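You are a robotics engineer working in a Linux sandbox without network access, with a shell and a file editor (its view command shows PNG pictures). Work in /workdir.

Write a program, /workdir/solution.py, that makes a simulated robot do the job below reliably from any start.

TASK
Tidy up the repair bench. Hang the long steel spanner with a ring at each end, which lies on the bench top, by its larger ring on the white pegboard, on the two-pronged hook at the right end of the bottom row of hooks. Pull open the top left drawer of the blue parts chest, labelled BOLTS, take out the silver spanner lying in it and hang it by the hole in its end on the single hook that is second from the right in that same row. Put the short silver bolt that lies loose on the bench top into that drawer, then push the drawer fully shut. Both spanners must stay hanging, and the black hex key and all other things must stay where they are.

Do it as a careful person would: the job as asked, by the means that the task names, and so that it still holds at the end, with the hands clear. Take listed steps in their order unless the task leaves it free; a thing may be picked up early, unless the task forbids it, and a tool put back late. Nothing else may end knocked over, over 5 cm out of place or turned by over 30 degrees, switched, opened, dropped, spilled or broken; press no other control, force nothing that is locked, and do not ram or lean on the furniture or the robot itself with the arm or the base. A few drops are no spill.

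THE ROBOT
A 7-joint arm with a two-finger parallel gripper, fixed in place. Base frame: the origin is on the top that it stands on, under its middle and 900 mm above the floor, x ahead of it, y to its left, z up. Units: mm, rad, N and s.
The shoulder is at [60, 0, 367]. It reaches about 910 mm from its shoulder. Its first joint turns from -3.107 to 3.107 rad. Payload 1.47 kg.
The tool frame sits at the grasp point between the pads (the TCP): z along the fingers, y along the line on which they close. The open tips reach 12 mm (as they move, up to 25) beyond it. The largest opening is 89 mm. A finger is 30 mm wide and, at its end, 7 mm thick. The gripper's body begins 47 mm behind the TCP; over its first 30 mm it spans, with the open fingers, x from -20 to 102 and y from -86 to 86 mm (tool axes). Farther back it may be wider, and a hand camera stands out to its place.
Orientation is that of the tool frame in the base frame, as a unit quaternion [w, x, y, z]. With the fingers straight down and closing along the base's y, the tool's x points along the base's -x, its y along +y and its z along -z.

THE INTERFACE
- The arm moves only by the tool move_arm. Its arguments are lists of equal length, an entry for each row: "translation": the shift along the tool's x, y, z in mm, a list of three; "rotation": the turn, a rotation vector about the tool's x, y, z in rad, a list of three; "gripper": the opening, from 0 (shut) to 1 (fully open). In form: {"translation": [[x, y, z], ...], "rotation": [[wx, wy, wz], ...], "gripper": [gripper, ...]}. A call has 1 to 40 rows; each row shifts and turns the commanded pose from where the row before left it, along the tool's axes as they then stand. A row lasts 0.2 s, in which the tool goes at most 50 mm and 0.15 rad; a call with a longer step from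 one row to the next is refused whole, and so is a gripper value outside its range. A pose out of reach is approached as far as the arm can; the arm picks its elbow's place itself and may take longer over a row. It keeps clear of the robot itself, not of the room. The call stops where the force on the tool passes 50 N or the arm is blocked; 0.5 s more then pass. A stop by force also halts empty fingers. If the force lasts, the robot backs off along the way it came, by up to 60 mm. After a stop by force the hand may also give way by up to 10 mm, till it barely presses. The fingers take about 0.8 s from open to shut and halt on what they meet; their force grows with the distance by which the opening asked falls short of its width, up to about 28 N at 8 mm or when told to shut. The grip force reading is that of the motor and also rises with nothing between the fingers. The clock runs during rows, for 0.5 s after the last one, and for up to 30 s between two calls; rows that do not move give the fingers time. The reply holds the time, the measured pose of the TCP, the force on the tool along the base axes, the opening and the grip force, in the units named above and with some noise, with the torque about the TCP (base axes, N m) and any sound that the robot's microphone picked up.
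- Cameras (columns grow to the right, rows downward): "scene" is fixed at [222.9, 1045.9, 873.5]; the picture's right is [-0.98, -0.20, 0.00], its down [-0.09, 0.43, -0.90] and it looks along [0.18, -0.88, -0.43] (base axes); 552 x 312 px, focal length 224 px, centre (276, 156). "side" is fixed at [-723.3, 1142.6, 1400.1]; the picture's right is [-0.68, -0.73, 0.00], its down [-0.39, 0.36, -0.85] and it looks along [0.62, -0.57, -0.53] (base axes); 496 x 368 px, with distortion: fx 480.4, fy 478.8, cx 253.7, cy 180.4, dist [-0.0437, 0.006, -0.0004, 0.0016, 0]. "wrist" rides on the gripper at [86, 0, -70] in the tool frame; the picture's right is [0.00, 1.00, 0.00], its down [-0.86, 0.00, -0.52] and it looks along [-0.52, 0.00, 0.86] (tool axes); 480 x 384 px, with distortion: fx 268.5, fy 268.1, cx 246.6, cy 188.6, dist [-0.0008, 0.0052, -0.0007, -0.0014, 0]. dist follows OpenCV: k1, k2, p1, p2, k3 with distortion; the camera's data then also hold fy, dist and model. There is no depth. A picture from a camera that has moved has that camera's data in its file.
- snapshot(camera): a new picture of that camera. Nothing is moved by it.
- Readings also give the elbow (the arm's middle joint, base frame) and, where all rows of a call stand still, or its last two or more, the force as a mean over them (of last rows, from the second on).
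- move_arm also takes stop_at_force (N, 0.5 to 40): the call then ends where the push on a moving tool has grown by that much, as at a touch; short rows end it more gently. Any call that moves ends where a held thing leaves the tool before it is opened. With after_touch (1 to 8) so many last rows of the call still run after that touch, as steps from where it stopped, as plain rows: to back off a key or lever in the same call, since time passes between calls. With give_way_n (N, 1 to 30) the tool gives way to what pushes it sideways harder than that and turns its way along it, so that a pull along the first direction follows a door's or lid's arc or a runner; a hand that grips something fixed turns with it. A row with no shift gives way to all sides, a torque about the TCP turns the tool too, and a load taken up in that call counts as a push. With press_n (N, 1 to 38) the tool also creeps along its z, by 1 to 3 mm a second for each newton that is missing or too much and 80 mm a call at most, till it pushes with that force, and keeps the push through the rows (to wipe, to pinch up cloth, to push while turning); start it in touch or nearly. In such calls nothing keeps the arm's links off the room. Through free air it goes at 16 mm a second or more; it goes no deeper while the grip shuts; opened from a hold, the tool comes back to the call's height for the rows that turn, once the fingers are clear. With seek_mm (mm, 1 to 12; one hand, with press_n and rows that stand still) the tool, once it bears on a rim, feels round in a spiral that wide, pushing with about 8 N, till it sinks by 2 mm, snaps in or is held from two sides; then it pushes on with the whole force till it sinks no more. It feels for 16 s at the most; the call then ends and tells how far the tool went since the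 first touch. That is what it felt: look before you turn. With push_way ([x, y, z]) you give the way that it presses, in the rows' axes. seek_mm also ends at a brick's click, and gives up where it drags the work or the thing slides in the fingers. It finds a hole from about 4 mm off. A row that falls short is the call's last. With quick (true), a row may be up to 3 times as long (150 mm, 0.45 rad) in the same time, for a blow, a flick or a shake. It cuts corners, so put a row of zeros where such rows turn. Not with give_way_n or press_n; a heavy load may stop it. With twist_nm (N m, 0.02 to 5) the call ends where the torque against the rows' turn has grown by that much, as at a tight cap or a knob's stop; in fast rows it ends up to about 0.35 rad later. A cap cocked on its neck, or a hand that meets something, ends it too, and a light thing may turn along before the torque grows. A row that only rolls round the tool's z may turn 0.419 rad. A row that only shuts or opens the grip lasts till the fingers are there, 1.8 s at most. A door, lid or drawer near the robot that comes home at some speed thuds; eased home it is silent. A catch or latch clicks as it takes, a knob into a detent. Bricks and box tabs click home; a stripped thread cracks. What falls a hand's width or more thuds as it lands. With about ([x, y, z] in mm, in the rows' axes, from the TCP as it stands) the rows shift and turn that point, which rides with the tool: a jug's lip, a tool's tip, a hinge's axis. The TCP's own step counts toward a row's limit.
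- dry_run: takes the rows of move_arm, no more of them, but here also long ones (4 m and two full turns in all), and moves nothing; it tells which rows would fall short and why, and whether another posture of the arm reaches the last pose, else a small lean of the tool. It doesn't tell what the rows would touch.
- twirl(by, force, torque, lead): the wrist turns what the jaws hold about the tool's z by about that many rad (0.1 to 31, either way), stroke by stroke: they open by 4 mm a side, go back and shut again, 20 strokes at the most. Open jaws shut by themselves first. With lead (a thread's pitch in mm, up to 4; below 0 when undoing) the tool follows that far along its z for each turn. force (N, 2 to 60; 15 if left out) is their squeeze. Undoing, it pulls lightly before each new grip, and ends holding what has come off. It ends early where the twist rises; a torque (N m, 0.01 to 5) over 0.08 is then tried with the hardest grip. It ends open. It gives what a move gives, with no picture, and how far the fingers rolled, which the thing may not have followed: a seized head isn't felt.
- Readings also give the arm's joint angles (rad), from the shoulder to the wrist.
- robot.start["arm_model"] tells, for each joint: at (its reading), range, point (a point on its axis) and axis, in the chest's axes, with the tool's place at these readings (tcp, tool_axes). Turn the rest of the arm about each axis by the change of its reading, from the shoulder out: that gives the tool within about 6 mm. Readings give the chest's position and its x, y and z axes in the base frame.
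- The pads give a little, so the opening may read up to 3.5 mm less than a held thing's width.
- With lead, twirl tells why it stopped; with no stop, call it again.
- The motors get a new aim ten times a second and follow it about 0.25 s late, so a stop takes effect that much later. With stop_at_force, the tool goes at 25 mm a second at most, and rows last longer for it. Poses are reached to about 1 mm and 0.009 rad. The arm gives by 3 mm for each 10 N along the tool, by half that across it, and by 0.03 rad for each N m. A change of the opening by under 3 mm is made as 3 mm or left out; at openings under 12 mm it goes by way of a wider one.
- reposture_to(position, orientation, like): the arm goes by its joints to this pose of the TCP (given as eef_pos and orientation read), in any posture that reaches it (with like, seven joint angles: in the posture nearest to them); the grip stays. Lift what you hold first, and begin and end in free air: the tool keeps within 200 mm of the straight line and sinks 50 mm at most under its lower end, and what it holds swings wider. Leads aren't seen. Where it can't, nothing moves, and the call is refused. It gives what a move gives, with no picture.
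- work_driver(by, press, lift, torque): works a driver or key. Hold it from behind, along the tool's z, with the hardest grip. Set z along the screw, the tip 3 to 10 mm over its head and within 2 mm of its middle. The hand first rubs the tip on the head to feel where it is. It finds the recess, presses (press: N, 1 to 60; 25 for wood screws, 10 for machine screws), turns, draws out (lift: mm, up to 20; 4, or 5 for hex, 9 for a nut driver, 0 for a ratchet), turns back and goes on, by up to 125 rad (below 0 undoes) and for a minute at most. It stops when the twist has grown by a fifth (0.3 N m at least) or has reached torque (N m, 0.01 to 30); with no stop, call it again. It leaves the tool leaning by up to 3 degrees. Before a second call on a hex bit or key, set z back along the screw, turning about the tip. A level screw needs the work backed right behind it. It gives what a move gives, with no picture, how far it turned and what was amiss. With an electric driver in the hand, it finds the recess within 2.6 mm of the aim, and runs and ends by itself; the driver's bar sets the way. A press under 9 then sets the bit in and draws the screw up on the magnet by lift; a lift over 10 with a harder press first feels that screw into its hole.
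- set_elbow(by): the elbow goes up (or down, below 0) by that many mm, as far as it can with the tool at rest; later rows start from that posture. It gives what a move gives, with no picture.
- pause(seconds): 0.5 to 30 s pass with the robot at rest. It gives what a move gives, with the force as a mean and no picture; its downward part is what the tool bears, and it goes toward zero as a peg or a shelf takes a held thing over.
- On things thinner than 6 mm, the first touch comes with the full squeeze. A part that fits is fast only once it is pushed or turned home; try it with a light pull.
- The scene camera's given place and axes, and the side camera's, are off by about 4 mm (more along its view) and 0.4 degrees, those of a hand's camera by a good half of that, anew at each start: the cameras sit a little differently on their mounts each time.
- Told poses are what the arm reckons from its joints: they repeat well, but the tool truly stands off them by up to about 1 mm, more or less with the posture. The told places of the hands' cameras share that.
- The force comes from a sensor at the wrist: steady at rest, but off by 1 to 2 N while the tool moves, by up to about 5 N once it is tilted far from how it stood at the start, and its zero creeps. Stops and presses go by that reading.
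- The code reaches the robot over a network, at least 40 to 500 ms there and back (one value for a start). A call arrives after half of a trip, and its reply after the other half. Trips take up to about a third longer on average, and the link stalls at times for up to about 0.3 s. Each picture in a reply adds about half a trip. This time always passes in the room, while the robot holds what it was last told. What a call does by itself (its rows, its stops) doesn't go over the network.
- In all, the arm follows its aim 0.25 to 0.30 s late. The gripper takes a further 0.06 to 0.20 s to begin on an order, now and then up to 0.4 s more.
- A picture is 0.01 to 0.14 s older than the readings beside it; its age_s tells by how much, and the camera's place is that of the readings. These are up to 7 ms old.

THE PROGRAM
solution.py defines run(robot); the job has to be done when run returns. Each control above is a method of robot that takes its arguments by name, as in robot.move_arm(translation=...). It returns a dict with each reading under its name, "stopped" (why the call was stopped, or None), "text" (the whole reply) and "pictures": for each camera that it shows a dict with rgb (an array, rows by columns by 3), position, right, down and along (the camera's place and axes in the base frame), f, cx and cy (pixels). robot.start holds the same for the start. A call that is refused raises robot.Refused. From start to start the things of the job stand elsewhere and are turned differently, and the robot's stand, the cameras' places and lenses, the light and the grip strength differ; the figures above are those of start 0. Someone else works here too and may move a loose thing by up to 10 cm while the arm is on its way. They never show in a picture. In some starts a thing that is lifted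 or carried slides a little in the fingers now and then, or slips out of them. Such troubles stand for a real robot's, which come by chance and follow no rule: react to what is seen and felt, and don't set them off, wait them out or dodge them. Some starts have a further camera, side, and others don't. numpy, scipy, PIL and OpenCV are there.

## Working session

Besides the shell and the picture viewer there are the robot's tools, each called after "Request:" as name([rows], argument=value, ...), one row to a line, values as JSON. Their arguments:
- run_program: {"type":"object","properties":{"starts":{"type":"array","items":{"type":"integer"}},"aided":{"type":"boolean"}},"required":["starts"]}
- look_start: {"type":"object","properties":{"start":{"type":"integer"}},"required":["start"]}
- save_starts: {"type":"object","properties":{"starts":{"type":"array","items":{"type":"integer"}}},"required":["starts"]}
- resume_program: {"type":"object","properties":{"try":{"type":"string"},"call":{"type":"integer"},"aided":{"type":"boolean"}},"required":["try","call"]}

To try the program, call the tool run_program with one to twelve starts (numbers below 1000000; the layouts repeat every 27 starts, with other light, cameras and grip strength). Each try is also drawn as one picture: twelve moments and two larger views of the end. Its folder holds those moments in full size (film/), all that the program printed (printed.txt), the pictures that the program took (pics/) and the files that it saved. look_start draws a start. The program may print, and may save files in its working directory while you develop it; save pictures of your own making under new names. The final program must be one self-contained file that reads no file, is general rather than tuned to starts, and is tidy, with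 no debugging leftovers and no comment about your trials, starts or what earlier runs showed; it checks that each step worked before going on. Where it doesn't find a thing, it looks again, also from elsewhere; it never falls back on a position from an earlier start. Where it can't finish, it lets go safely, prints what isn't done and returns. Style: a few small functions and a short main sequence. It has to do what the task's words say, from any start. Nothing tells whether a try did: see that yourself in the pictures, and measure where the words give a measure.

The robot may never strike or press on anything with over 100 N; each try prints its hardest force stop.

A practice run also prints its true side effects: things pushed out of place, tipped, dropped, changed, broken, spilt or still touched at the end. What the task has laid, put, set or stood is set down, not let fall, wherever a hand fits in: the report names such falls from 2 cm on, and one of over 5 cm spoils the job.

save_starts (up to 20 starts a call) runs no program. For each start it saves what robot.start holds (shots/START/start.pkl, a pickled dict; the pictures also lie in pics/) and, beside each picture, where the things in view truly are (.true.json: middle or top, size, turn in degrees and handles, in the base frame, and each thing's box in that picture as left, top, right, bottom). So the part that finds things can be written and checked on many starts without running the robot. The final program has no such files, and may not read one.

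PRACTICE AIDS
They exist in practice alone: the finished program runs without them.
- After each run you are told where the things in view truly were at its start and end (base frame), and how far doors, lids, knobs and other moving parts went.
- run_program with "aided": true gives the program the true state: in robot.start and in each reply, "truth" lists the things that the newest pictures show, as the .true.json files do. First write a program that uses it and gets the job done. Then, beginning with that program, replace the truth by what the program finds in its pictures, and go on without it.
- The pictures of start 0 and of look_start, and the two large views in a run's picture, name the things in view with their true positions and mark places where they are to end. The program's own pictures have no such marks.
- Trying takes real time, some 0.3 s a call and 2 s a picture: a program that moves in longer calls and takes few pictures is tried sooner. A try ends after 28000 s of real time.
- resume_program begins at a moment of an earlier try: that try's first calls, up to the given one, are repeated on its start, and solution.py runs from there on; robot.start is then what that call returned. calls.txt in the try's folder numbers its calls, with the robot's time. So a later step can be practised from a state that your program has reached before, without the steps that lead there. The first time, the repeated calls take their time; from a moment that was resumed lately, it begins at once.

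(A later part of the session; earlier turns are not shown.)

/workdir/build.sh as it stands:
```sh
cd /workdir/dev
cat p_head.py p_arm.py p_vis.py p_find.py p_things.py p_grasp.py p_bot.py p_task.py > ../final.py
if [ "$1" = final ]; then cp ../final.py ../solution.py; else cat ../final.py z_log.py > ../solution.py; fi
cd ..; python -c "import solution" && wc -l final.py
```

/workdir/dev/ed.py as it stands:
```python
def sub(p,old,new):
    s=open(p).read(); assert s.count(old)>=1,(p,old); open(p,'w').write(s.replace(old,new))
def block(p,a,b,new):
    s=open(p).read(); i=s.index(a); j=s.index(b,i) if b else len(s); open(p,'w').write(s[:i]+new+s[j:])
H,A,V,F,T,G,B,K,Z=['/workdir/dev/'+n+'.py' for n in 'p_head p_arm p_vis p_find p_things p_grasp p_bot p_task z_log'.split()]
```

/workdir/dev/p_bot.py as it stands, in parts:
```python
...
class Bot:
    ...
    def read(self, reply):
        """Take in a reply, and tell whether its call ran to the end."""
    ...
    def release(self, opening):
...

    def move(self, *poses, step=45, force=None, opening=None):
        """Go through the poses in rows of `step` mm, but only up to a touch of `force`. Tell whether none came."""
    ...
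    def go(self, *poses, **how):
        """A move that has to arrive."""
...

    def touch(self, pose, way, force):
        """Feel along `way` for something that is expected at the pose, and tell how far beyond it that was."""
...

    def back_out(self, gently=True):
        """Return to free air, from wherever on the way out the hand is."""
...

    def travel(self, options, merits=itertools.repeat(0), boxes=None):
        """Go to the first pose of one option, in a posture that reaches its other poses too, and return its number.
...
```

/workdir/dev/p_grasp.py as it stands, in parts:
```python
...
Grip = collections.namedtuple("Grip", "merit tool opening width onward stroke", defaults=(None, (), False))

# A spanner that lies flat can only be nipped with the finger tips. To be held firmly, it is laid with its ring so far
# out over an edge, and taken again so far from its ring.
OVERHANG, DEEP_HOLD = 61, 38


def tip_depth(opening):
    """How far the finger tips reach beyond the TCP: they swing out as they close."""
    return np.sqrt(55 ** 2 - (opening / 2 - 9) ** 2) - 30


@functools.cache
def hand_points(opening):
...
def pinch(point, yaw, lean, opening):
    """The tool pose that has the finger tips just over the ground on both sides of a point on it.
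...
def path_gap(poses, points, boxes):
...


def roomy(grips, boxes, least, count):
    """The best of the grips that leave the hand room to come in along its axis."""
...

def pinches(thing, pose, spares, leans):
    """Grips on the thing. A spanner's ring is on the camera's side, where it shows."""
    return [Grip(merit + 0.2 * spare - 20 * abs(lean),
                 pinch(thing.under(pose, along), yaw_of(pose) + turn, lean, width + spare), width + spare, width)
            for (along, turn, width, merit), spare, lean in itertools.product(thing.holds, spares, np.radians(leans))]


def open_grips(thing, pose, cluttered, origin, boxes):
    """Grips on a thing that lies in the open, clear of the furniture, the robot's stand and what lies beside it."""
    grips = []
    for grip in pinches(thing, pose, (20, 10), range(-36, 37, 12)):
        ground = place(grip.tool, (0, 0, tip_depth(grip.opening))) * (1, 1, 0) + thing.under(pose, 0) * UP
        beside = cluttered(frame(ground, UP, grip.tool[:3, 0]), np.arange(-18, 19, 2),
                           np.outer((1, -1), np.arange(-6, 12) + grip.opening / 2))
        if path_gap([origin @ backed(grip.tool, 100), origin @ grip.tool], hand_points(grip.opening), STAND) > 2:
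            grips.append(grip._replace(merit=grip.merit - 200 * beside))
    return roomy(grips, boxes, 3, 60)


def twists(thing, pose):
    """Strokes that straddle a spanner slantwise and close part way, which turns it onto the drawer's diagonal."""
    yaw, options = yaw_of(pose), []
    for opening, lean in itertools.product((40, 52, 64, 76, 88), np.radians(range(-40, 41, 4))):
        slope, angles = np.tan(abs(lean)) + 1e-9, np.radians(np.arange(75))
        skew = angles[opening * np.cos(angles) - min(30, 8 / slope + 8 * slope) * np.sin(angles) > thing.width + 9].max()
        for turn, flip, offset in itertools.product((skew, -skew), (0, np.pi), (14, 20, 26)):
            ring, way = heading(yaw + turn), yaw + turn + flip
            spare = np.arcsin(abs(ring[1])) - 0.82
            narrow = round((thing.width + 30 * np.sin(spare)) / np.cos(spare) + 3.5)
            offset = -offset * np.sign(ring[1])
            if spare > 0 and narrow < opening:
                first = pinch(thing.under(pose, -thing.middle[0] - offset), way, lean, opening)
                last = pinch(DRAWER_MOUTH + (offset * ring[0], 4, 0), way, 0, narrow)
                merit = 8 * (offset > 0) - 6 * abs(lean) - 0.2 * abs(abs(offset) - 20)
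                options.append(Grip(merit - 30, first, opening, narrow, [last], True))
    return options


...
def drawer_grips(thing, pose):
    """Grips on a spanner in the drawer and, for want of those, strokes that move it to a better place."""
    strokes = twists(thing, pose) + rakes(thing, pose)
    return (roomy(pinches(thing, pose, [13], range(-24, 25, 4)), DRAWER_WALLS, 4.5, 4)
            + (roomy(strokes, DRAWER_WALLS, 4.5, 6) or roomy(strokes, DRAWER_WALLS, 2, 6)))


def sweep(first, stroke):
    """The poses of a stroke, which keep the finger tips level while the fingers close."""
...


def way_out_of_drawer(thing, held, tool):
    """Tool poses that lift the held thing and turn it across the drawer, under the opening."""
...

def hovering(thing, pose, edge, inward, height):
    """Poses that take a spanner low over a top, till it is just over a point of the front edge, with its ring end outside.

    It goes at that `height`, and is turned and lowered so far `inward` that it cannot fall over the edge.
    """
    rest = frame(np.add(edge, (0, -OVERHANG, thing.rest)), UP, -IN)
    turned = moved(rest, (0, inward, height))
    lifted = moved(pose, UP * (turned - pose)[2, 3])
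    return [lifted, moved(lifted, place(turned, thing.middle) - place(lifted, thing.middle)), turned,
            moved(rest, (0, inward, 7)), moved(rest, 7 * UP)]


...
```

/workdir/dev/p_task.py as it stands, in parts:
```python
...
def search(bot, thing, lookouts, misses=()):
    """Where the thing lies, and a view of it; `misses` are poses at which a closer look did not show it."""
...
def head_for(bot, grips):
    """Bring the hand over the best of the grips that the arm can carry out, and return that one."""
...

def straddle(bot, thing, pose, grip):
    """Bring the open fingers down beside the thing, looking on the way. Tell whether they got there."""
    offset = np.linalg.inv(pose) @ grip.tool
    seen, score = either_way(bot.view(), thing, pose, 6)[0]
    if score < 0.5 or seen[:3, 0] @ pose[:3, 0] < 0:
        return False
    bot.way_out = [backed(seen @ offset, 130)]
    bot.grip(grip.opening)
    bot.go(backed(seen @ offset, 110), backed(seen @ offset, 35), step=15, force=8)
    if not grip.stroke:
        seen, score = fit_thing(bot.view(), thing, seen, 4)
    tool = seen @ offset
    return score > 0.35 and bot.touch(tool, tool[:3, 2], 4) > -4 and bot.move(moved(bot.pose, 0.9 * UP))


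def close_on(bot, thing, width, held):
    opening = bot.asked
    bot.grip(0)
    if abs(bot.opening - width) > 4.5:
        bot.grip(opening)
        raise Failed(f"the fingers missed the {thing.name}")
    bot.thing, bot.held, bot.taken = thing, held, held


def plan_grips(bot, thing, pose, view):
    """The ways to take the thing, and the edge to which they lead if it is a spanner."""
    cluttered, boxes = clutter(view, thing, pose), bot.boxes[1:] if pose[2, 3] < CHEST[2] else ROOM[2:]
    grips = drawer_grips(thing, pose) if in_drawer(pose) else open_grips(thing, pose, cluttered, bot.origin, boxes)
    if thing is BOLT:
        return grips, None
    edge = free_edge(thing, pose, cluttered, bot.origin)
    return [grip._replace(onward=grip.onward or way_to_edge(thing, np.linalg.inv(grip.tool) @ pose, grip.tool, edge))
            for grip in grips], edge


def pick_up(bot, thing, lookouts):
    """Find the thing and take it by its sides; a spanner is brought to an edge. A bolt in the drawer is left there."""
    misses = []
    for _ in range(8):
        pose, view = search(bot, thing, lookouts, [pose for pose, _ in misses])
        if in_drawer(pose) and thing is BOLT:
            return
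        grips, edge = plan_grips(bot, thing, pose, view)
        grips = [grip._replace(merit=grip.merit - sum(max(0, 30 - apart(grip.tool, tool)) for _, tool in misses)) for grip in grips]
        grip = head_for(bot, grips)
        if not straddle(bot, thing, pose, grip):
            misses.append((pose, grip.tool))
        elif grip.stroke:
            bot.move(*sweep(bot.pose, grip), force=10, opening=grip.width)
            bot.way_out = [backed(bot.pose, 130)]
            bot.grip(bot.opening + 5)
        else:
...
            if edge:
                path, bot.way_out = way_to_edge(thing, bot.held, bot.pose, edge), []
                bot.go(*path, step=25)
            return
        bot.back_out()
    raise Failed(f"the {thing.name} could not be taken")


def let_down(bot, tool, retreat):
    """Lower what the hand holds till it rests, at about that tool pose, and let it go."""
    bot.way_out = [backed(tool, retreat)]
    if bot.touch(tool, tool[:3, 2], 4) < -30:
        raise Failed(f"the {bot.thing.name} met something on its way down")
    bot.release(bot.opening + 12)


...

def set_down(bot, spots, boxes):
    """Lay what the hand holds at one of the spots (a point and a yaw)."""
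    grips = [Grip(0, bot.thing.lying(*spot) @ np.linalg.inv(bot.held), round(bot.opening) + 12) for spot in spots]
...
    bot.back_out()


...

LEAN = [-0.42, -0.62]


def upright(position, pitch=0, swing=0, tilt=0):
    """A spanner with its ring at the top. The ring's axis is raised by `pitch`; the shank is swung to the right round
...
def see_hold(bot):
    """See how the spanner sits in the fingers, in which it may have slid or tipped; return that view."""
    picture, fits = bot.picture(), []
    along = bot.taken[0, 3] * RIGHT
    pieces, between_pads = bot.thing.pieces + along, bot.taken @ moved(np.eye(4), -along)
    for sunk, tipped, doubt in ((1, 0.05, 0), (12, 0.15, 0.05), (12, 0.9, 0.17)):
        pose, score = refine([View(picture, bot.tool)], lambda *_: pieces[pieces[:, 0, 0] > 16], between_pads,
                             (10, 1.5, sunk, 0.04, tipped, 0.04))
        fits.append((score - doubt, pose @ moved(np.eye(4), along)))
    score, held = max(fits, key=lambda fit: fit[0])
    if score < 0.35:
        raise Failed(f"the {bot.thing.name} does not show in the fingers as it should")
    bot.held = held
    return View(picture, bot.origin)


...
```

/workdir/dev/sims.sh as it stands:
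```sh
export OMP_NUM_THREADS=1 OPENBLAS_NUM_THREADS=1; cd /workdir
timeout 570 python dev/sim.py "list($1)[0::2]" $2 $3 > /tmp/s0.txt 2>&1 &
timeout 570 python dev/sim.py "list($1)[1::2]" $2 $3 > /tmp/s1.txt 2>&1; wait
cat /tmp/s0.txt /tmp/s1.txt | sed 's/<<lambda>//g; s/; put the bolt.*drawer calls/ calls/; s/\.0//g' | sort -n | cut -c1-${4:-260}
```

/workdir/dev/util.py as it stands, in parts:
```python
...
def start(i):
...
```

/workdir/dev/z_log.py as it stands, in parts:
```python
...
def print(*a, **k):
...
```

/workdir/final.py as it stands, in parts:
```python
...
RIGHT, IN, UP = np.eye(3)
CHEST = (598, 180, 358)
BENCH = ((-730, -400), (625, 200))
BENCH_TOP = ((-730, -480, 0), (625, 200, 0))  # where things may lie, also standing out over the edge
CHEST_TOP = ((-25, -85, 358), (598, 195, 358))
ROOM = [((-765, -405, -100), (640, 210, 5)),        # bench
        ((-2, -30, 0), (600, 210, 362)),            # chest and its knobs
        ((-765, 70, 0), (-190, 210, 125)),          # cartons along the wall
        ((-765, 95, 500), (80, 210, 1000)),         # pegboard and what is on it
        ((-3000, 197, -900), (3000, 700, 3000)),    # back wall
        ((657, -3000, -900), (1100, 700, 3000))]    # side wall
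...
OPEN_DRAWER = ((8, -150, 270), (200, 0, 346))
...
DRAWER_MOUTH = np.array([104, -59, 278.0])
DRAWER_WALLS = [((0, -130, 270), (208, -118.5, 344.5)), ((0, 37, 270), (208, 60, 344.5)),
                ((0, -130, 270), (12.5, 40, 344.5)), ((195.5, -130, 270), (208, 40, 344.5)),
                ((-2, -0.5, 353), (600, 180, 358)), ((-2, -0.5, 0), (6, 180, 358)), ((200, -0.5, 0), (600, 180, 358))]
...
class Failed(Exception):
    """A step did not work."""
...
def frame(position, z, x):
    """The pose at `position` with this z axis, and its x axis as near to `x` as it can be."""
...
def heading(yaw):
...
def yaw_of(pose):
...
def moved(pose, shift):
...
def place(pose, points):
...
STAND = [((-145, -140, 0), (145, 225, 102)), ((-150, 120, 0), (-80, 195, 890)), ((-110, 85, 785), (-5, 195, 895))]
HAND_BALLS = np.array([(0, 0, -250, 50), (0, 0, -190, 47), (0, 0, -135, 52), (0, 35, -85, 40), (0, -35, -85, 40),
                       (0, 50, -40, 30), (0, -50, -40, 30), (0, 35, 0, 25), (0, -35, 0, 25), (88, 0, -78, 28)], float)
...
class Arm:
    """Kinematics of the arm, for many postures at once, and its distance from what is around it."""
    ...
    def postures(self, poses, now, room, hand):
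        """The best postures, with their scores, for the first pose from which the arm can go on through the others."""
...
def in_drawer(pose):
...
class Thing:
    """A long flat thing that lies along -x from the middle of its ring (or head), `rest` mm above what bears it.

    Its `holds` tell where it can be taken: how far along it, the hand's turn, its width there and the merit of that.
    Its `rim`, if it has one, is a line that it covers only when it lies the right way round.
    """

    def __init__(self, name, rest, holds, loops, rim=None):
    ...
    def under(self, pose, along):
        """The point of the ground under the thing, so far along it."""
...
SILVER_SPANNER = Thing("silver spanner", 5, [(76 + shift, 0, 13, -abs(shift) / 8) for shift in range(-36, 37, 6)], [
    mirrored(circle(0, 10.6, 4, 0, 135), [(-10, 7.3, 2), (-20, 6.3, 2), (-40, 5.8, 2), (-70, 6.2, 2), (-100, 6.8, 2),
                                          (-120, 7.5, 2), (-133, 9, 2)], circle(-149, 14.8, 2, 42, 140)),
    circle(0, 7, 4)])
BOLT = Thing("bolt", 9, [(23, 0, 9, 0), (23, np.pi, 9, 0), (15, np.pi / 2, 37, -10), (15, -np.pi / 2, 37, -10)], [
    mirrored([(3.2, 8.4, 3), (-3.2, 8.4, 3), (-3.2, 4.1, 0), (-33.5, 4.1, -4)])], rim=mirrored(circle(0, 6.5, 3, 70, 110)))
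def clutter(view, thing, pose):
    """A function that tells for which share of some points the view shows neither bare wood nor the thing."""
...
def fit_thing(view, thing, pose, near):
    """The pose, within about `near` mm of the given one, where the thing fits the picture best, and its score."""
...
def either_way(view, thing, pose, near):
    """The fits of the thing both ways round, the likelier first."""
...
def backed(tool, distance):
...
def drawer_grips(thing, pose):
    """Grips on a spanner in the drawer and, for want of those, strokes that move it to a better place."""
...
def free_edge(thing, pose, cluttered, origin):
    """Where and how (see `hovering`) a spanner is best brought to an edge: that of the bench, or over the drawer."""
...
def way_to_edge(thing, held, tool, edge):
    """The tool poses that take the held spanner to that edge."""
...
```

```bash
cd /workdir && cut -c1-200 runs/014_start20/dbg.txt | grep -v "truth axle\|truth 19" | sed -n '/straddle<pick_up score/,$p' | awk '/CAND silver/{f=1} f' | head -70; cat > /tmp/d.py <<'E'
import sys,time; sys.path.insert(0,'/workdir'); sys.path.insert(0,'/workdir/dev')
from final import *
from util import start
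np.set_printoptions(precision=2,suppress=True,linewidth=200)
st,B,th=start(21); C=moved(B,B[:3,:3]@(-37,-140.4,0)); arm=Arm(st); q=np.array([0,-.5,-.6,2.3,0,1.2,.2]); room=(np.linalg.inv(C),ROOM+[OPEN_DRAWER])
for p,yaw in (((62.4,21.6,283),128.7),((61.8,21.9,283),124.9)):
    pose=frame(np.array(p),UP,heading(np.radians(yaw))); edge=free_edge(SILVER_SPANNER,pose,None,C)
    for g in drawer_grips(SILVER_SPANNER,pose):
        held=np.linalg.inv(g.tool)@pose
        on=g.onward or way_to_edge(SILVER_SPANNER,held,g.tool,edge)
        print(round(g.merit,1),g.stroke,g.opening,g.width,held[:3,3],'lean %.0f'%np.degrees(np.arcsin(held[2,0])),[len(arm.postures(C@np.array([backed(g.tool,130),g.tool,*on[:k]]),q,room,HAND_BALLS)) for k in range(len(on)+1)])
E
OMP_NUM_THREADS=1 python /tmp/d.py
```

```text
   CAND silver spanner | [  43.5 -102.2  283. ] yaw -120.9 0.79 | [180.8  21.7 283. ] yaw 2.8 0.32 | [  39.2 -102.3  283. ] yaw 177.2 0.24
   FIT#24 search<pick_up score 0.97 at [  44.2 -100.5  283. ] yaw -121.3 d [-1.9 -0.3  0. ] [ 0.   0.  -0.4]
   FIT#25 search<pick_up score 0.63 at [120.   27.4 283. ] yaw 60.5 d [0.8 1.1 0. ] [0.  0.  1.4]
70 169s follow<travel R [  95.3 -107.2  444.2] F [ 0.5 -0.4  0.1] op 88.4 0.0 [0.5, -0.8, -0.4, 2.3, -0.6, 1.6, 1.1] 
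71 171s follow<travel R [ 86.5 -92.3 443.8] F [-0.1 -0.4  0.3] op 88.4 0.0 [0.5, -0.8, -0.5, 2.2, -0.6, 1.7, 0.4] 
72 172s follow<travel R [ 77.8 -76.2 440.1] F [ 0.4 -0.5  0.2] op 88.4 0.0 [0.6, -0.8, -0.7, 2.2, -0.6, 1.7, -0.2] 
73 174s follow<travel R [ 69.3 -58.7 434.5] F [-0.1 -0.7  0.5] op 88.4 0.1 [0.7, -0.8, -0.8, 2.1, -0.6, 1.7, -0.9] 
     truth spanner [ 83.3 -35.9 283.4] -301 1
   FIT#26 straddle<pick_up score 0.90 at [  43.8 -101.7  283. ] yaw -121.4 d [1.3 0.3 0. ] [ 0.  0. -0.]
   FIT#27 straddle<pick_up score 0.55 at [123.   22.9 283. ] yaw 56.8 d [-3.4 -3.1  0. ] [ 0.   0.  -1.9]
75 176s grip<straddle 1 [ 69.5 -59.1 434.2] F [ 0.1 -0.4  0.4] op 25.6 0.1  
76 181s move<go 9 [ 75.4 -49.3 340.2] F [ 0.2 -0.4 -0.3] op 25.6 0.0  
     truth spanner [ 83.3 -35.9 283.4] -301 1
   FIT#28 straddle<pick_up score 0.76 at [  44.9 -100.6  283. ] yaw -121.4 d [-1.6  0.3  0. ] [ 0.  0. -0.]
78 184s move<touch 3 [ 79.5 -44.2 312.6] F [ 0.5 -0.3  0.1] op 25.6 0.0  
79 186s move<touch 17 [ 79.8 -42.8 306.5] F [ 0.1 -0.5  1.1] op 25.6 0.1  stopped in row 10: the force on the tool changed by as much as was asked; t
80 187s move<straddle 2 [ 80.  -42.7 307.6] F [-0.1 -0.2  0.1] op 25.6 0.0  
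81 189s grip<close_on 1 [ 80.  -42.7 307.5] F [-0.2 -0.   0.2] op 13.2 27.9  
82 194s move<go 24 [149.8   5.5 392.2] F [ 0.6 -0.5 -0.5] op 13.2 28.1  
83 195s move<touch 2 [149.7   4.7 392. ] F [ 0.5 -0.2 -0.8] op 13.2 27.7  
84 198s move<touch 17 [149.5   5.6 385.5] F [ 0.2 -0.5  0.4] op 13.2 28.2  stopped in row 10: the force on the tool changed by as much as was asked; t
85 199s grip<release 1 [149.5   5.6 385.4] F [ 0.1 -0.5  0. ] op 25.6 0.0  
86 209s move<go 11 [ 149.5 -163.6  494.5] F [ 0.3 -0.6  0. ] op 25.6 0.1  
87 211s follow<travel R [ 150.3 -142.1  489.4] F [-0.5 -0.2  0.1] op 25.6 0.1 [0.3, -0.8, -0.6, 2.2, 0.1, 1.8, -1.7] 
88 213s move<go 8 [149.7  -2.6 428.8] F [-0.6 -0.2  0.5] op 25.6 0.2  
     truth spanner [148.3  13.5 361.4] -269 0
   FIT#29 take_deeply<hang score 0.87 at [150.2 -62.  362.4] yaw -89.6 d [0.8 0.4 0. ] [-0.  -0.   0.4]
90 216s move<take_deeply 3 [149.3  -3.2 398.7] F [-0.9 -0.3  0. ] op 25.6 0.1  
91 219s move<take_deeply 13 [149.3 -20.5 368.1] F [-0.6 -0.1  0.3] op 25.6 0.0  
92 220s grip<close_on 1 [149.3 -20.5 368.1] F [-0.5 -0.   0.4] op 12.4 28.4  
93 223s move<go 11 [ 149.3 -130.4  483.4] F [-0.8 -0.2 -0.4] op 0.0 22.8  stopped in row 10: the held thing left the tool; the commanded pose is now 
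PRINT Trouble: the silver spanner slipped out of the fingers
94 224s move<go 2 [ 150.3 -142.6  488.4] F [-0.8 -0.3  0.2] op 0.0 22.6  
95 231s follow<travel R [ 119.1 -230.6  511.3] F [-0.9  0.1  0.1] op 0.0 22.4 [-0.6, -0.5, 0.2, 1.9, 0.4, 2.1, -0.8] 
96 233s follow<travel R [  42.  -208.1  574.8] F [-0.5 -0.2 -0.3] op 0.0 22.2 [-1.4, -0.5, 0.6, 1.7, 0.7, 2.1, -0.3] 
97 234s follow<travel R [ 104.1 -119.9  442.1] F [ 0.1 -0.6  0. ] op 0.0 23.3 [-1.5, -1.3, 0.7, 2.4, 0.5, 1.6, 0.6] 
98 236s grip<look_at 1 [ 104.  -120.   442.4] F [ 0.2 -0.6  0. ] op 88.8 0.1  
     truth spanner [147.3 -80.6 320.4] -211 27
   CAND silver spanner | [176.8  21.7 283. ] yaw 2.8 0.38 | [182.3 -99.6 283. ] yaw -33.8 0.28 | [  27.2 -109.7  283. ] yaw -177.2 0.25
   FIT#30 search<pick_up score 0.41 at [180.6  31.  283. ] yaw -0.2 d [4.3 9.1 0. ] [ 0.  0. -3.]
   FIT#31 search<pick_up score 0.27 at [ 24.3  17.1 283. ] yaw -171.1 d [ 2.7 -2.9  0. ] [0.  0.  6.1]
   FIT#32 search<pick_up score 0.32 at [ 190.7 -103.3  283. ] yaw -31.7 d [9.1 1.6 0. ] [0. 0. 2.]
   FIT#33 search<pick_up score 0.24 at [ 60.5 -27.8 283. ] yaw 150.9 d [-8.7  8.   0. ] [0.  0.  4.7]
   FIT#34 search<pick_up score 0.24 at [  28.4 -107.3  283. ] yaw 173.7 d [-1.3 -2.3  0. ] [ 0.   0.  -9.1]
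   FIT#35 search<pick_up score 0.19 at [ 167.8 -105.5  283. ] yaw 8.4 d [-9.1 -2.7  0. ] [0.  0.  5.6]
   FIT#36 search<pick_up score 0.22 at [157. -82. 283.] yaw -30.3 d [9.1 2.6 0. ] [0.  0.  6.3]
   FIT#37 search<pick_up score 0.17 at [ 26.7   0.4 283. ] yaw 146.6 d [-5.1  8.9  0. ] [0.  0.  3.2]
100 241s move<follow 6 [104.2 -88.9 472.9] F [ 0.3 -0.8  0.3] op 88.8 0.0  
     truth spanner [147.3 -80.6 320.4] -211 27
   CAND silver spanner | [ 27.1   4.  283. ] yaw 180.0 0.36 | [ 190.1 -112.6  283. ] yaw -36.6 0.33 | [ 178.9 -106.   283. ] yaw 0.0 0.23
   FIT#38 search<pick_up score 0.35 at [ 31.8  13.1 283. ] yaw -175.8 d [-4.6 -9.1  0. ] [0.  0.  4.2]
   FIT#39 search<pick_up score 0.30 at [182.   8. 283.] yaw -6.1 d [5.1 4.  0. ] [ 0.   0.  -6.1]
   FIT#40 search<pick_up score 0.43 at [ 195.6 -113.3  283. ] yaw -34.3 d [4.8 2.7 0. ] [0.  0.  2.3]
   FIT#41 search<pick_up score 0.30 at [ 73.3 -33.9 283. ] yaw 148.2 d [-9.   6.4  0. ] [0.  0.  4.8]
   FIT#42 search<pick_up score 0.21 at [ 178.6 -105.   283. ] yaw 9.1 d [-0.3  1.   0. ] [0.  0.  9.1]
   FIT#43 search<pick_up score 0.28 at [  26.9 -104.3  283. ] yaw 170.9 d [ 2.2 -1.7  0. ] [ 0.   0.  -9.1]
   FIT#44 search<pick_up score 0.05 at [234.6  42.  283. ] yaw 6.4 d [-4.3 -4.   0. ] [0.  0.  6.4]
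   FIT#45 search<pick_up score 0.05 at [ 98.2  36.9 283. ] yaw 171.8 d [-9.1  9.1  0. ] [ 0.   0.  -8.2]
102 246s move<follow 6 [150.3   7.4 562.5] F [ 0.2 -0.4  0. ] op 88.8 0.1  
     truth spanner [147.3 -80.6 320.4] -211 27
   CAND silver spanner | [  1.3  -5.8 363. ] yaw -92.8 0.58 | [271.5   1.7 363. ] yaw -5.6 0.56 | [  1.3 -23.8 363. ] yaw -92.8 0.53
   FIT#46 search<pick_up score 0.31 at [  4.4  -3.6 363. ] yaw -93.0 d [-2.4  2.9  0. ] [ 0.   0.  -0.1]
   FIT#47 search<pick_up score 0.23 at [  7.5 148.9 363. ] yaw 89.6 d [5.  1.5 0. ] [0.  0.  2.4]
   FIT#48 search<pick_up score 0.43 at [268.3  -0.  363. ] yaw 1.9 d [-3.1 -2.   0. ] [0.  0.  7.6]
   FIT#49 search<pick_up score 0.34 at [120.4  11.4 363. ] yaw 179.1 d [1.6 5.1 0. ] [0.  0.  4.7]
   FIT#50 search<pick_up score 0.20 at [  5.8 -20.2 363. ] yaw -92.3 d [-3.8  4.3  0. ] [0.  0.  0.5]
   FIT#51 search<pick_up score 0.24 at [  7.4 120.3 363. ] yaw 89.9 d [-5.6  1.   0. ] [0.  0.  2.7]
   FIT#52 search<pick_up score 0.29 at [224.4 -22.  363. ] yaw -170.8 d [ 1.7 -1.   0. ] [0.  0.  9.2]
   FIT#53 search<pick_up score 0.23 at [385.  -13.9 363. ] yaw -5.6 d [9.1 9.1 0. ] [ 0.   0.  -5.6]
104 253s move<follow 6 [ 53.2 -75.7 513. ] F [ 0.6 -0.5 -0.1] op 88.8 0.0  
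8.2 False 26 13 [99.82  0.   28.87] lean 4 [3, 3, 3, 3, 3, 0, 0, 0]
7.7 False 26 13 [106.    -0.    20.85] lean 0 [3, 3, 3, 3, 3, 0, 0, 0]
7.5 False 26 13 [93.15 -0.   36.01] lean 8 [3, 3, 3, 3, 3, 0, 0, 0]
6.8 False 26 13 [99.09 -0.   36.85] lean 8 [3, 3, 3, 3, 3, 0, 0, 0]
-20.8 True 40 37 [-83.64  43.07  10.2 ] lean -7 [3, 3]
-21.2 True 40 37 [-79.18  40.35  19.89] lean 0 [3, 3]
-21.4 True 40 37 [-84.25  43.07  15.04] lean -4 [3, 3]
-21.6 True 40 37 [-78.92  40.35  15.41] lean -4 [3, 3]
-22.1 True 40 37 [ 79.06 -40.35  26.46] lean 4 [3, 3]
-22.1 True 40 37 [-79.06  40.35  26.46] lean 4 [3, 3]
9.0 False 26 13 [93.84 -0.   28.46] lean 4 [3, 3, 3, 3, 3, 0, 0, 0]
8.5 False 26 13 [100.    -0.    20.85] lean 0 [3, 3, 3, 3, 3, 0, 0, 0]
8.3 False 26 13 [87.21 -0.   35.18] lean 8 [3, 3, 3, 3, 3, 0, 0, 0]
8.2 False 26 13 [99.82 -0.   28.87] lean 4 [3, 3, 3, 3, 3, 0, 0, 0]
-20.2 True 52 46 [-74.76  58.41  18.31] lean 0 [3, 3]
-20.4 True 52 46 [ 74.64 -58.41  24.57] lean 3 [3, 3]
-20.4 True 52 46 [-74.64  58.41  24.57] lean 3 [3, 3]
-20.6 True 52 46 [-74.51  58.41  14.14] lean -3 [3, 3]
-20.8 True 52 46 [ 74.09 -58.41  30.79] lean 6 [3, 3]
-20.8 True 52 46 [-74.09  58.41  30.79] lean 6 [3, 3]
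```

View /workdir/runs/014_start20/film.png

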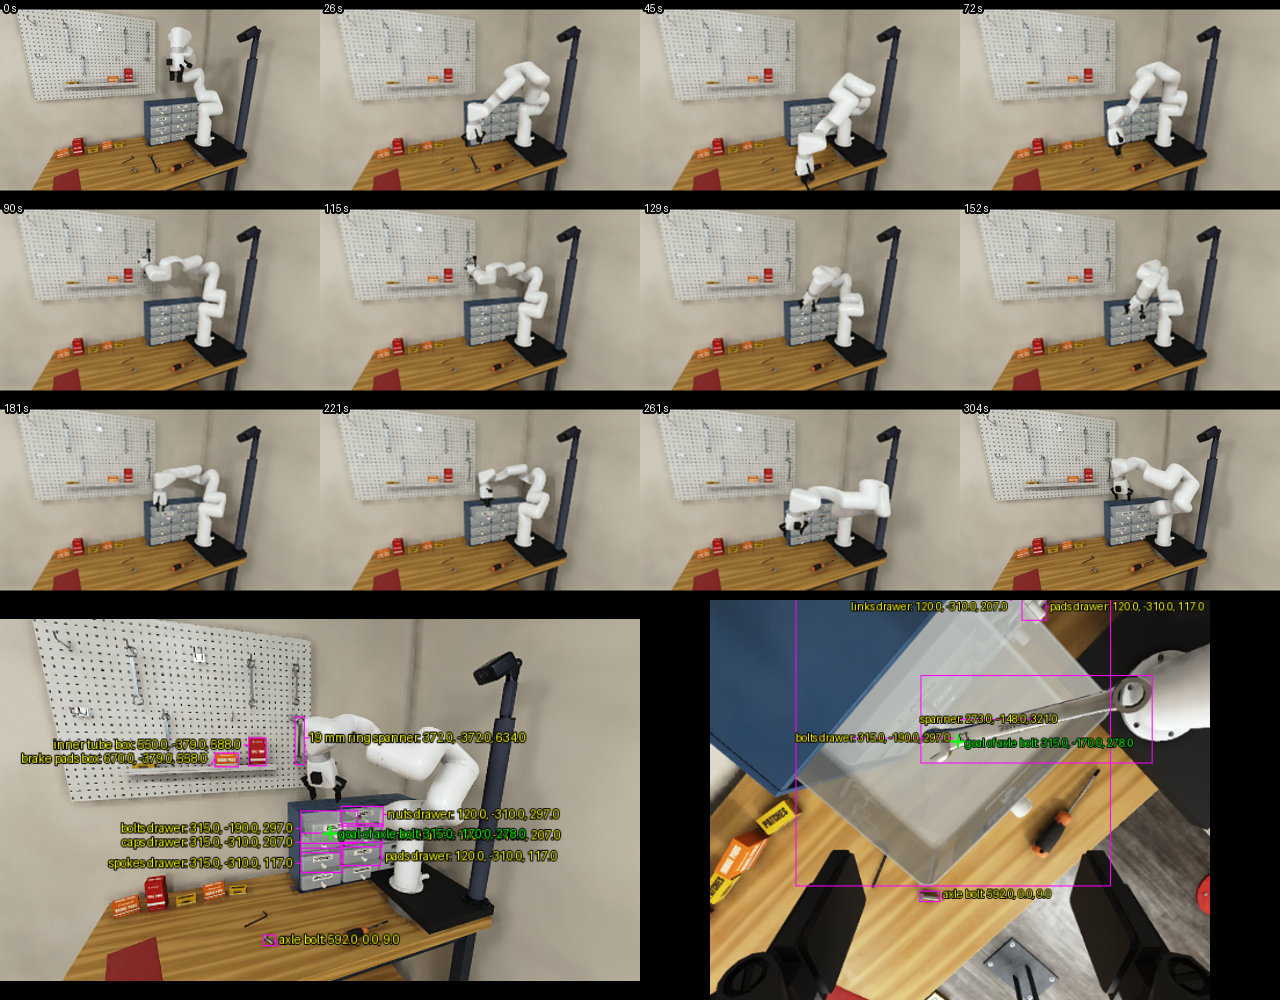

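```bash
cd /workdir && cat > /tmp/e.py <<'E'
exec(open('/workdir/dev/ed.py').read())
sub(H,'CHEST_TOP = ((-25, -85, 358), (598, 195, 358))','CHEST_TOP = ((-85, -70, 358), (598, 195, 358))')
sub(T,'''Its `holds` tell where it can be taken: how far along it, the hand's turn, its width there and the merit of that.''',
 '''Its `holds` tell where it can be taken: how far along it, the hand's turn (or half a turn more), its width and a merit.''')
sub(T,'''[(23, 0, 9, 0), (23, np.pi, 9, 0), (15, np.pi / 2, 37, -10), (15, -np.pi / 2, 37, -10)]''','''[(23, 0, 9, 0), (15, np.pi / 2, 37, -10)]''')
block(G,'def pinches(','def open_grips(','''def pinches(thing, pose, spares, leans):
    return [Grip(merit + 0.2 * spare - 20 * abs(lean),
                 pinch(thing.under(pose, along), yaw_of(pose) + turn + flip, lean, width + spare), width + spare, width)
            for (along, turn, width, merit), flip, spare, lean in itertools.product(thing.holds, (0, np.pi), spares, np.radians(leans))]


''')
sub(G,'range(-24, 25, 4)), DRAWER_WALLS, 4.5, 4)','range(-24, 25, 4)), DRAWER_WALLS, 4.5, 16)')
sub(G,'merit = 8 * (offset > 0) - 6 * abs(lean)','merit = -6 * abs(lean)')
block(G,'# A spanner that lies flat can only','def tip_depth(','''# A spanner that lies flat can only be nipped with the finger tips. To be held firmly, it is laid with its ring so far
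# out over an edge, and taken again so far from its ring.
OVERHANG, DEEP_HOLD = 61, 38

# A point on an edge, the way out over it, the height at which a spanner is brought there, and the hand's way to free air.
Edge = collections.namedtuple("Edge", "point outward height away")
CHEST_EDGE = Edge((0, 25, CHEST[2]), -RIGHT, 10, (-130, -100, 60))
BENCH_EDGES = [Edge((x, BENCH[0][1], 0), -IN, height, (0, 140, 60)) for x in range(-210, 211, 15) for height in (35, 140)]


''')
block(G,'def hovering(',None,'''def hovering(thing, pose, edge):
    """Poses that take a spanner low over a top till it is just over the edge. It is turned where it cannot fall off."""
    last = frame(edge.point + OVERHANG * edge.outward + (thing.rest + 7) * UP, UP, edge.outward)
    inside = moved(last, -85 * edge.outward)
    turned = moved(inside, (edge.height - 7) * UP)
    lifted = moved(pose, UP * (turned - pose)[2, 3])
    return [lifted, moved(lifted, place(turned, thing.middle) - place(lifted, thing.middle)), turned, inside, last]


def free_edge(thing, pose, cluttered, origin):
    """The edge to which a spanner is best brought."""
    def cost(edge):
        path, body = hovering(thing, pose, edge), thing.loops[0]
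        gap = min(path_gap(path, body, ROOM[1:3]), path_gap(origin @ path, body, STAND))
        beside = cluttered(moved(np.eye(4), edge.point), np.arange(-36, 37, 3), np.arange(15, 220, 3))
        return abs(edge.point[0] - place(pose, thing.middle)[0]) + edge.height + 4000 * beside + 20 * max(0, 25 - gap)

    return CHEST_EDGE if pose[2, 3] > DRAWER_MOUTH[2] else min(BENCH_EDGES, key=cost)


def way_to_edge(thing, held, tool, edge):
    """The tool poses that take the held spanner to the edge."""
    path = way_out_of_drawer(thing, held, tool) if in_drawer(tool @ held) else [tool]
    return path[1:] + list(hovering(thing, path[-1] @ held, edge) @ np.linalg.inv(held))


def deep_grip(pose, edge, lean):
    """Tool poses that bring the middle of the pads from free air to the end of a spanner that stands out over the edge."""
    way = pose[:3, 0]
    tool = backed(frame(place(pose, (-DEEP_HOLD, 0, 0)), -UP * np.cos(lean) - way * np.sin(lean), way), 7)
    above = moved(backed(tool, 35), 20 * UP - 15 * edge.outward)
    return [moved(above, edge.away), above, backed(tool, 35), tool]
''')
block(K,'def pick_up(','def let_down(','''def pick_up(bot, thing, lookouts):
    """Find the thing and take it by its sides; a bolt in the drawer is left there. Return the edge for a spanner."""
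    misses, tried = [], []
    for _ in range(8):
        pose, view = search(bot, thing, lookouts, misses)
        if in_drawer(pose) and thing is BOLT:
            return None
        grips, edge = plan_grips(bot, thing, pose, view, tried)
        try:
            grip = head_for(bot, grips)
            tried.append(grip.tool)
            straddle(bot, thing, pose, grip)
        except Failed as trouble:
            print(f"Trouble: {trouble}")
            misses.append(pose)
        else:
            if not grip.stroke:
                close_on(bot, thing, grip.width, np.linalg.inv(grip.tool) @ pose)
                return edge
            bot.move(*sweep(bot.pose, grip), force=10, opening=grip.width)
            bot.way_out = [backed(bot.pose, 130)]
            bot.grip(bot.opening + 5)
        bot.back_out()
    raise Failed(f"the {thing.name} could not be taken")


''')
block(K,'def straddle(','def close_on(','''def see_again(bot, thing, pose, near):
    pose, score = fit_thing(bot.view(), thing, pose, near)
    if score < 0.35:
        raise Failed(f"the {thing.name} does not show where it was")
    return pose


def straddle(bot, thing, pose, grip):
    """Bring the open fingers down beside the thing, looking on the way."""
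    offset = np.linalg.inv(pose) @ grip.tool
    seen, score = either_way(bot.view(), thing, pose, 6)[0]
    if score < 0.5 or seen[:3, 0] @ pose[:3, 0] < 0:
        raise Failed(f"the {thing.name} does not lie as it seemed to")
    bot.way_out = [backed(seen @ offset, 130)]
    bot.grip(grip.opening)
    bot.go(backed(seen @ offset, 110), backed(seen @ offset, 35), step=15, force=8)
    tool = (seen if grip.stroke else see_again(bot, thing, seen, 4)) @ offset
    if bot.touch(tool, tool[:3, 2], 4) < -4:
        raise Failed(f"a finger landed on something beside the {thing.name}")
    bot.move(moved(bot.pose, 0.9 * UP))


''')
block(K,'def plan_grips(','def pick_up(','''def plan_grips(bot, thing, pose, view, tried):
    """The ways to take the thing, best far from the tool poses `tried`, and the edge to which they lead a spanner."""
    cluttered, boxes = clutter(view, thing, pose), bot.boxes[1:] if pose[2, 3] < CHEST[2] else ROOM[2:]
    grips = drawer_grips(thing, pose) if in_drawer(pose) else open_grips(thing, pose, cluttered, bot.origin, boxes)
    grips = [grip._replace(merit=grip.merit - sum(max(0, 30 - np.linalg.norm((grip.tool - tool)[:2, 3])) for tool in tried))
             for grip in grips]
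    if thing is BOLT:
        return grips, None
    edge = free_edge(thing, pose, cluttered, bot.origin)
    return [grip._replace(onward=grip.onward or way_to_edge(thing, np.linalg.inv(grip.tool) @ pose, grip.tool, edge))
            for grip in grips], edge


''')
block(K,'def let_down(','def set_down(','''def let_down(bot, tool):
    """Lower what the hand holds till it rests, at about that tool pose, and let it go."""
    if bot.touch(tool, tool[:3, 2], 4) < -30:
        raise Failed(f"the {bot.thing.name} met something on its way down")
    bot.release(bot.opening + 12)


def lay_at_edge(bot, edge):
    """Lay the spanner down with its ring end standing out over the edge, and return its pose."""
    path, bot.way_out = way_to_edge(bot.thing, bot.held, bot.pose, edge), []
    bot.go(*path, step=25)
    tool = moved(path[-1], -7 * UP)
    pose, bot.way_out = tool @ bot.held, [backed(tool, 40), moved(backed(tool, 40), edge.away)]
    let_down(bot, tool)
    return pose


def take_deeply(bot, thing, pose, edge, wanted):
    """Take the end that stands out over the edge with the whole pads, leaning about as `wanted`."""
    leans = wanted + np.array([0, 0.1, -0.1, 0.2, 0.4])
    lean = leans[bot.travel([deep_grip(pose, edge, lean) for lean in leans], -300 * np.abs(leans - wanted))]
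    away, above, *_ = deep_grip(pose, edge, lean)
    bot.way_out = [above, away]
    bot.go(above, step=25, opening=thing.width + 14)
    pose = see_again(bot, thing, pose, 5)
    *_, near, tool = deep_grip(pose, edge, lean)
    if bot.move(near, step=15, force=8):
        bot.move(tool, step=3, force=4)
    close_on(bot, thing, thing.width, np.linalg.inv(bot.pose) @ pose)
    bot.back_out(gently=False)


''')
sub(K,'''    let_down(bot, head_for(bot, roomy(grips, boxes, 3, 12)).tool, 130)
''','''    tool = head_for(bot, roomy(grips, boxes, 3, 12)).tool
    bot.way_out = [backed(tool, 130)]
    let_down(bot, tool)
''')
sub(K,'''        pick_up(bot, thing, lookouts)
        take_deeply(bot, thing, LEAN[int(far)])
''','''        edge = pick_up(bot, thing, lookouts)
        take_deeply(bot, thing, lay_at_edge(bot, edge), edge, -0.62 if far else -0.42)
''')
sub(K,'''LEAN = [-0.42, -0.42]


''','') if 'LEAN = [-0.42, -0.42]' in open(K).read() else sub(K,'''LEAN = [-0.42, -0.62]


''','')
sub(K,'((1, 0.05, 0), (12, 0.15, 0.05), (12, 0.9, 0.17))','((1, 0.03, 0), (12, 0.03, 0.05), (1, 0.9, 0.1))')
E
python /tmp/e.py && sh build.sh && time sh dev/sims.sh 'range(27)' 0 0
```

```text
1243 final.py
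0 0 base [419, -230] OK calls 176 rep 31 t 375 cpu 97 clr (11, 'box 3 ball 13', 'move<go<back_out<travel') the arm found no way @travel<aim_at_hook<hangx3
1 0 base [-331, -281] OK calls 133 rep 31 t 287 cpu 41 clr (18, 'box 3 ball 17', 'move<go<back_out<take_deeply')
2 0 base [-532, -181] OK calls 126 rep 22 t 259 cpu 28 clr (18, 'box 3 ball 17', 'move<take_deeply<hang')
3 0 base [419, -231] OK calls 178 rep 45 t 371 cpu 96 clr (18, 'box 3 ball 17', 'move<take_deeply<hang') the arm found no way @travel<aim_at_hook<hangx3
4 0 base [-331, -280] OK calls 114 rep 20 t 246 cpu 27 clr (18, 'box 3 ball 17', 'move<take_deeply<hang')
5 0 base [419, -230] OK calls 131 rep 25 t 281 cpu 31 clr (12, 'box 3 ball 13', 'move<go<back_out<travel')
6 0 base [419, -230] OK calls 136 rep 28 t 292 cpu 30 clr (11, 'box 3 ball 13', 'move<go<back_out<travel')
7 0 base [419, -230] OK calls 136 rep 28 t 292 cpu 30 clr (12, 'box 3 ball 13', 'move<go<back_out<travel')
8 0 base [419, -230] OK calls 132 rep 27 t 282 cpu 30 clr (14, 'box 3 ball 13', 'move<go<back_out<travel')
9 0 base [-331, -281] OK calls 140 rep 34 t 292 cpu 47 clr (18, 'box 3 ball 17', 'move<take_deeply<hang') rakex1
10 0 base [419, -231] OK calls 132 rep 27 t 279 cpu 31 clr (18, 'box 3 ball 17', 'move<take_deeply<hang')
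11 0 base [-331, -281] OK calls 132 rep 29 t 279 cpu 34 clr (18, 'box 3 ball 17', 'move<go<back_out<take_deeply')
12 0 base [-331, -280] OK calls 126 rep 24 t 262 cpu 41 clr (18, 'box 3 ball 17', 'move<go<back_out<take_deeply')
13 0 base [419, -230] OK calls 136 rep 30 t 286 cpu 29 clr (17, 'box 3 ball 13', 'move<go<back_out<travel')
14 0 base [-331, -280] OK calls 127 rep 28 t 273 cpu 35 clr (18, 'box 3 ball 17', 'move<take_deeply<hang')
15 0 base [-331, -281] OK calls 122 rep 32 t 248 cpu 32 clr (15, 'self', 'move<go<back_out<travel')
16 0 base [419, -231] OK calls 179 rep 33 t 379 cpu 89 clr (18, 'box 3 ball 17', 'move<take_deeply<hang') the arm found no way @travel<aim_at_hook<hangx3
17 0 base [-331, -280] OK calls 128 rep 26 t 278 cpu 38 clr (18, 'box 3 ball 17', 'move<go<back_out<take_deeply')
18 0 base [419, -230] OK calls 139 rep 33 t 299 cpu 34 clr (18, 'box 3 ball 17', 'move<take_deeply<hang')
19 0 base [-331, -280] OK calls 129 rep 28 t 277 cpu 38 clr (18, 'box 3 ball 17', 'move<take_deeply<hang')
20 0 base [419, -231] OK calls 120 rep 25 t 258 cpu 29 clr (18, 'box 3 ball 17', 'move<take_deeply<hang')
21 0 base [-331, -280] OK calls 113 rep 20 t 243 cpu 35 clr (11, 'box 6 ball 15', 'move<go<back_out<travel')
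22 0 base [-331, -281] OK calls 134 rep 31 t 282 cpu 37 clr (18, 'box 3 ball 17', 'move<go<take_deeply<hang')
23 0 base [419, -230] OK calls 136 rep 25 t 290 cpu 30 clr (13, 'box 3 ball 13', 'move<go<back_out<travel')
24 0 base [-331, -280] OK calls 128 rep 29 t 275 cpu 39 clr (18, 'box 3 ball 17', 'move<take_deeply<hang')
25 0 base [419, -231] OK calls 132 rep 27 t 279 cpu 30 clr (18, 'box 3 ball 17', 'move<take_deeply<hang')
real	9m30.027s
user	17m54.659s
sys	0m2.095s
```

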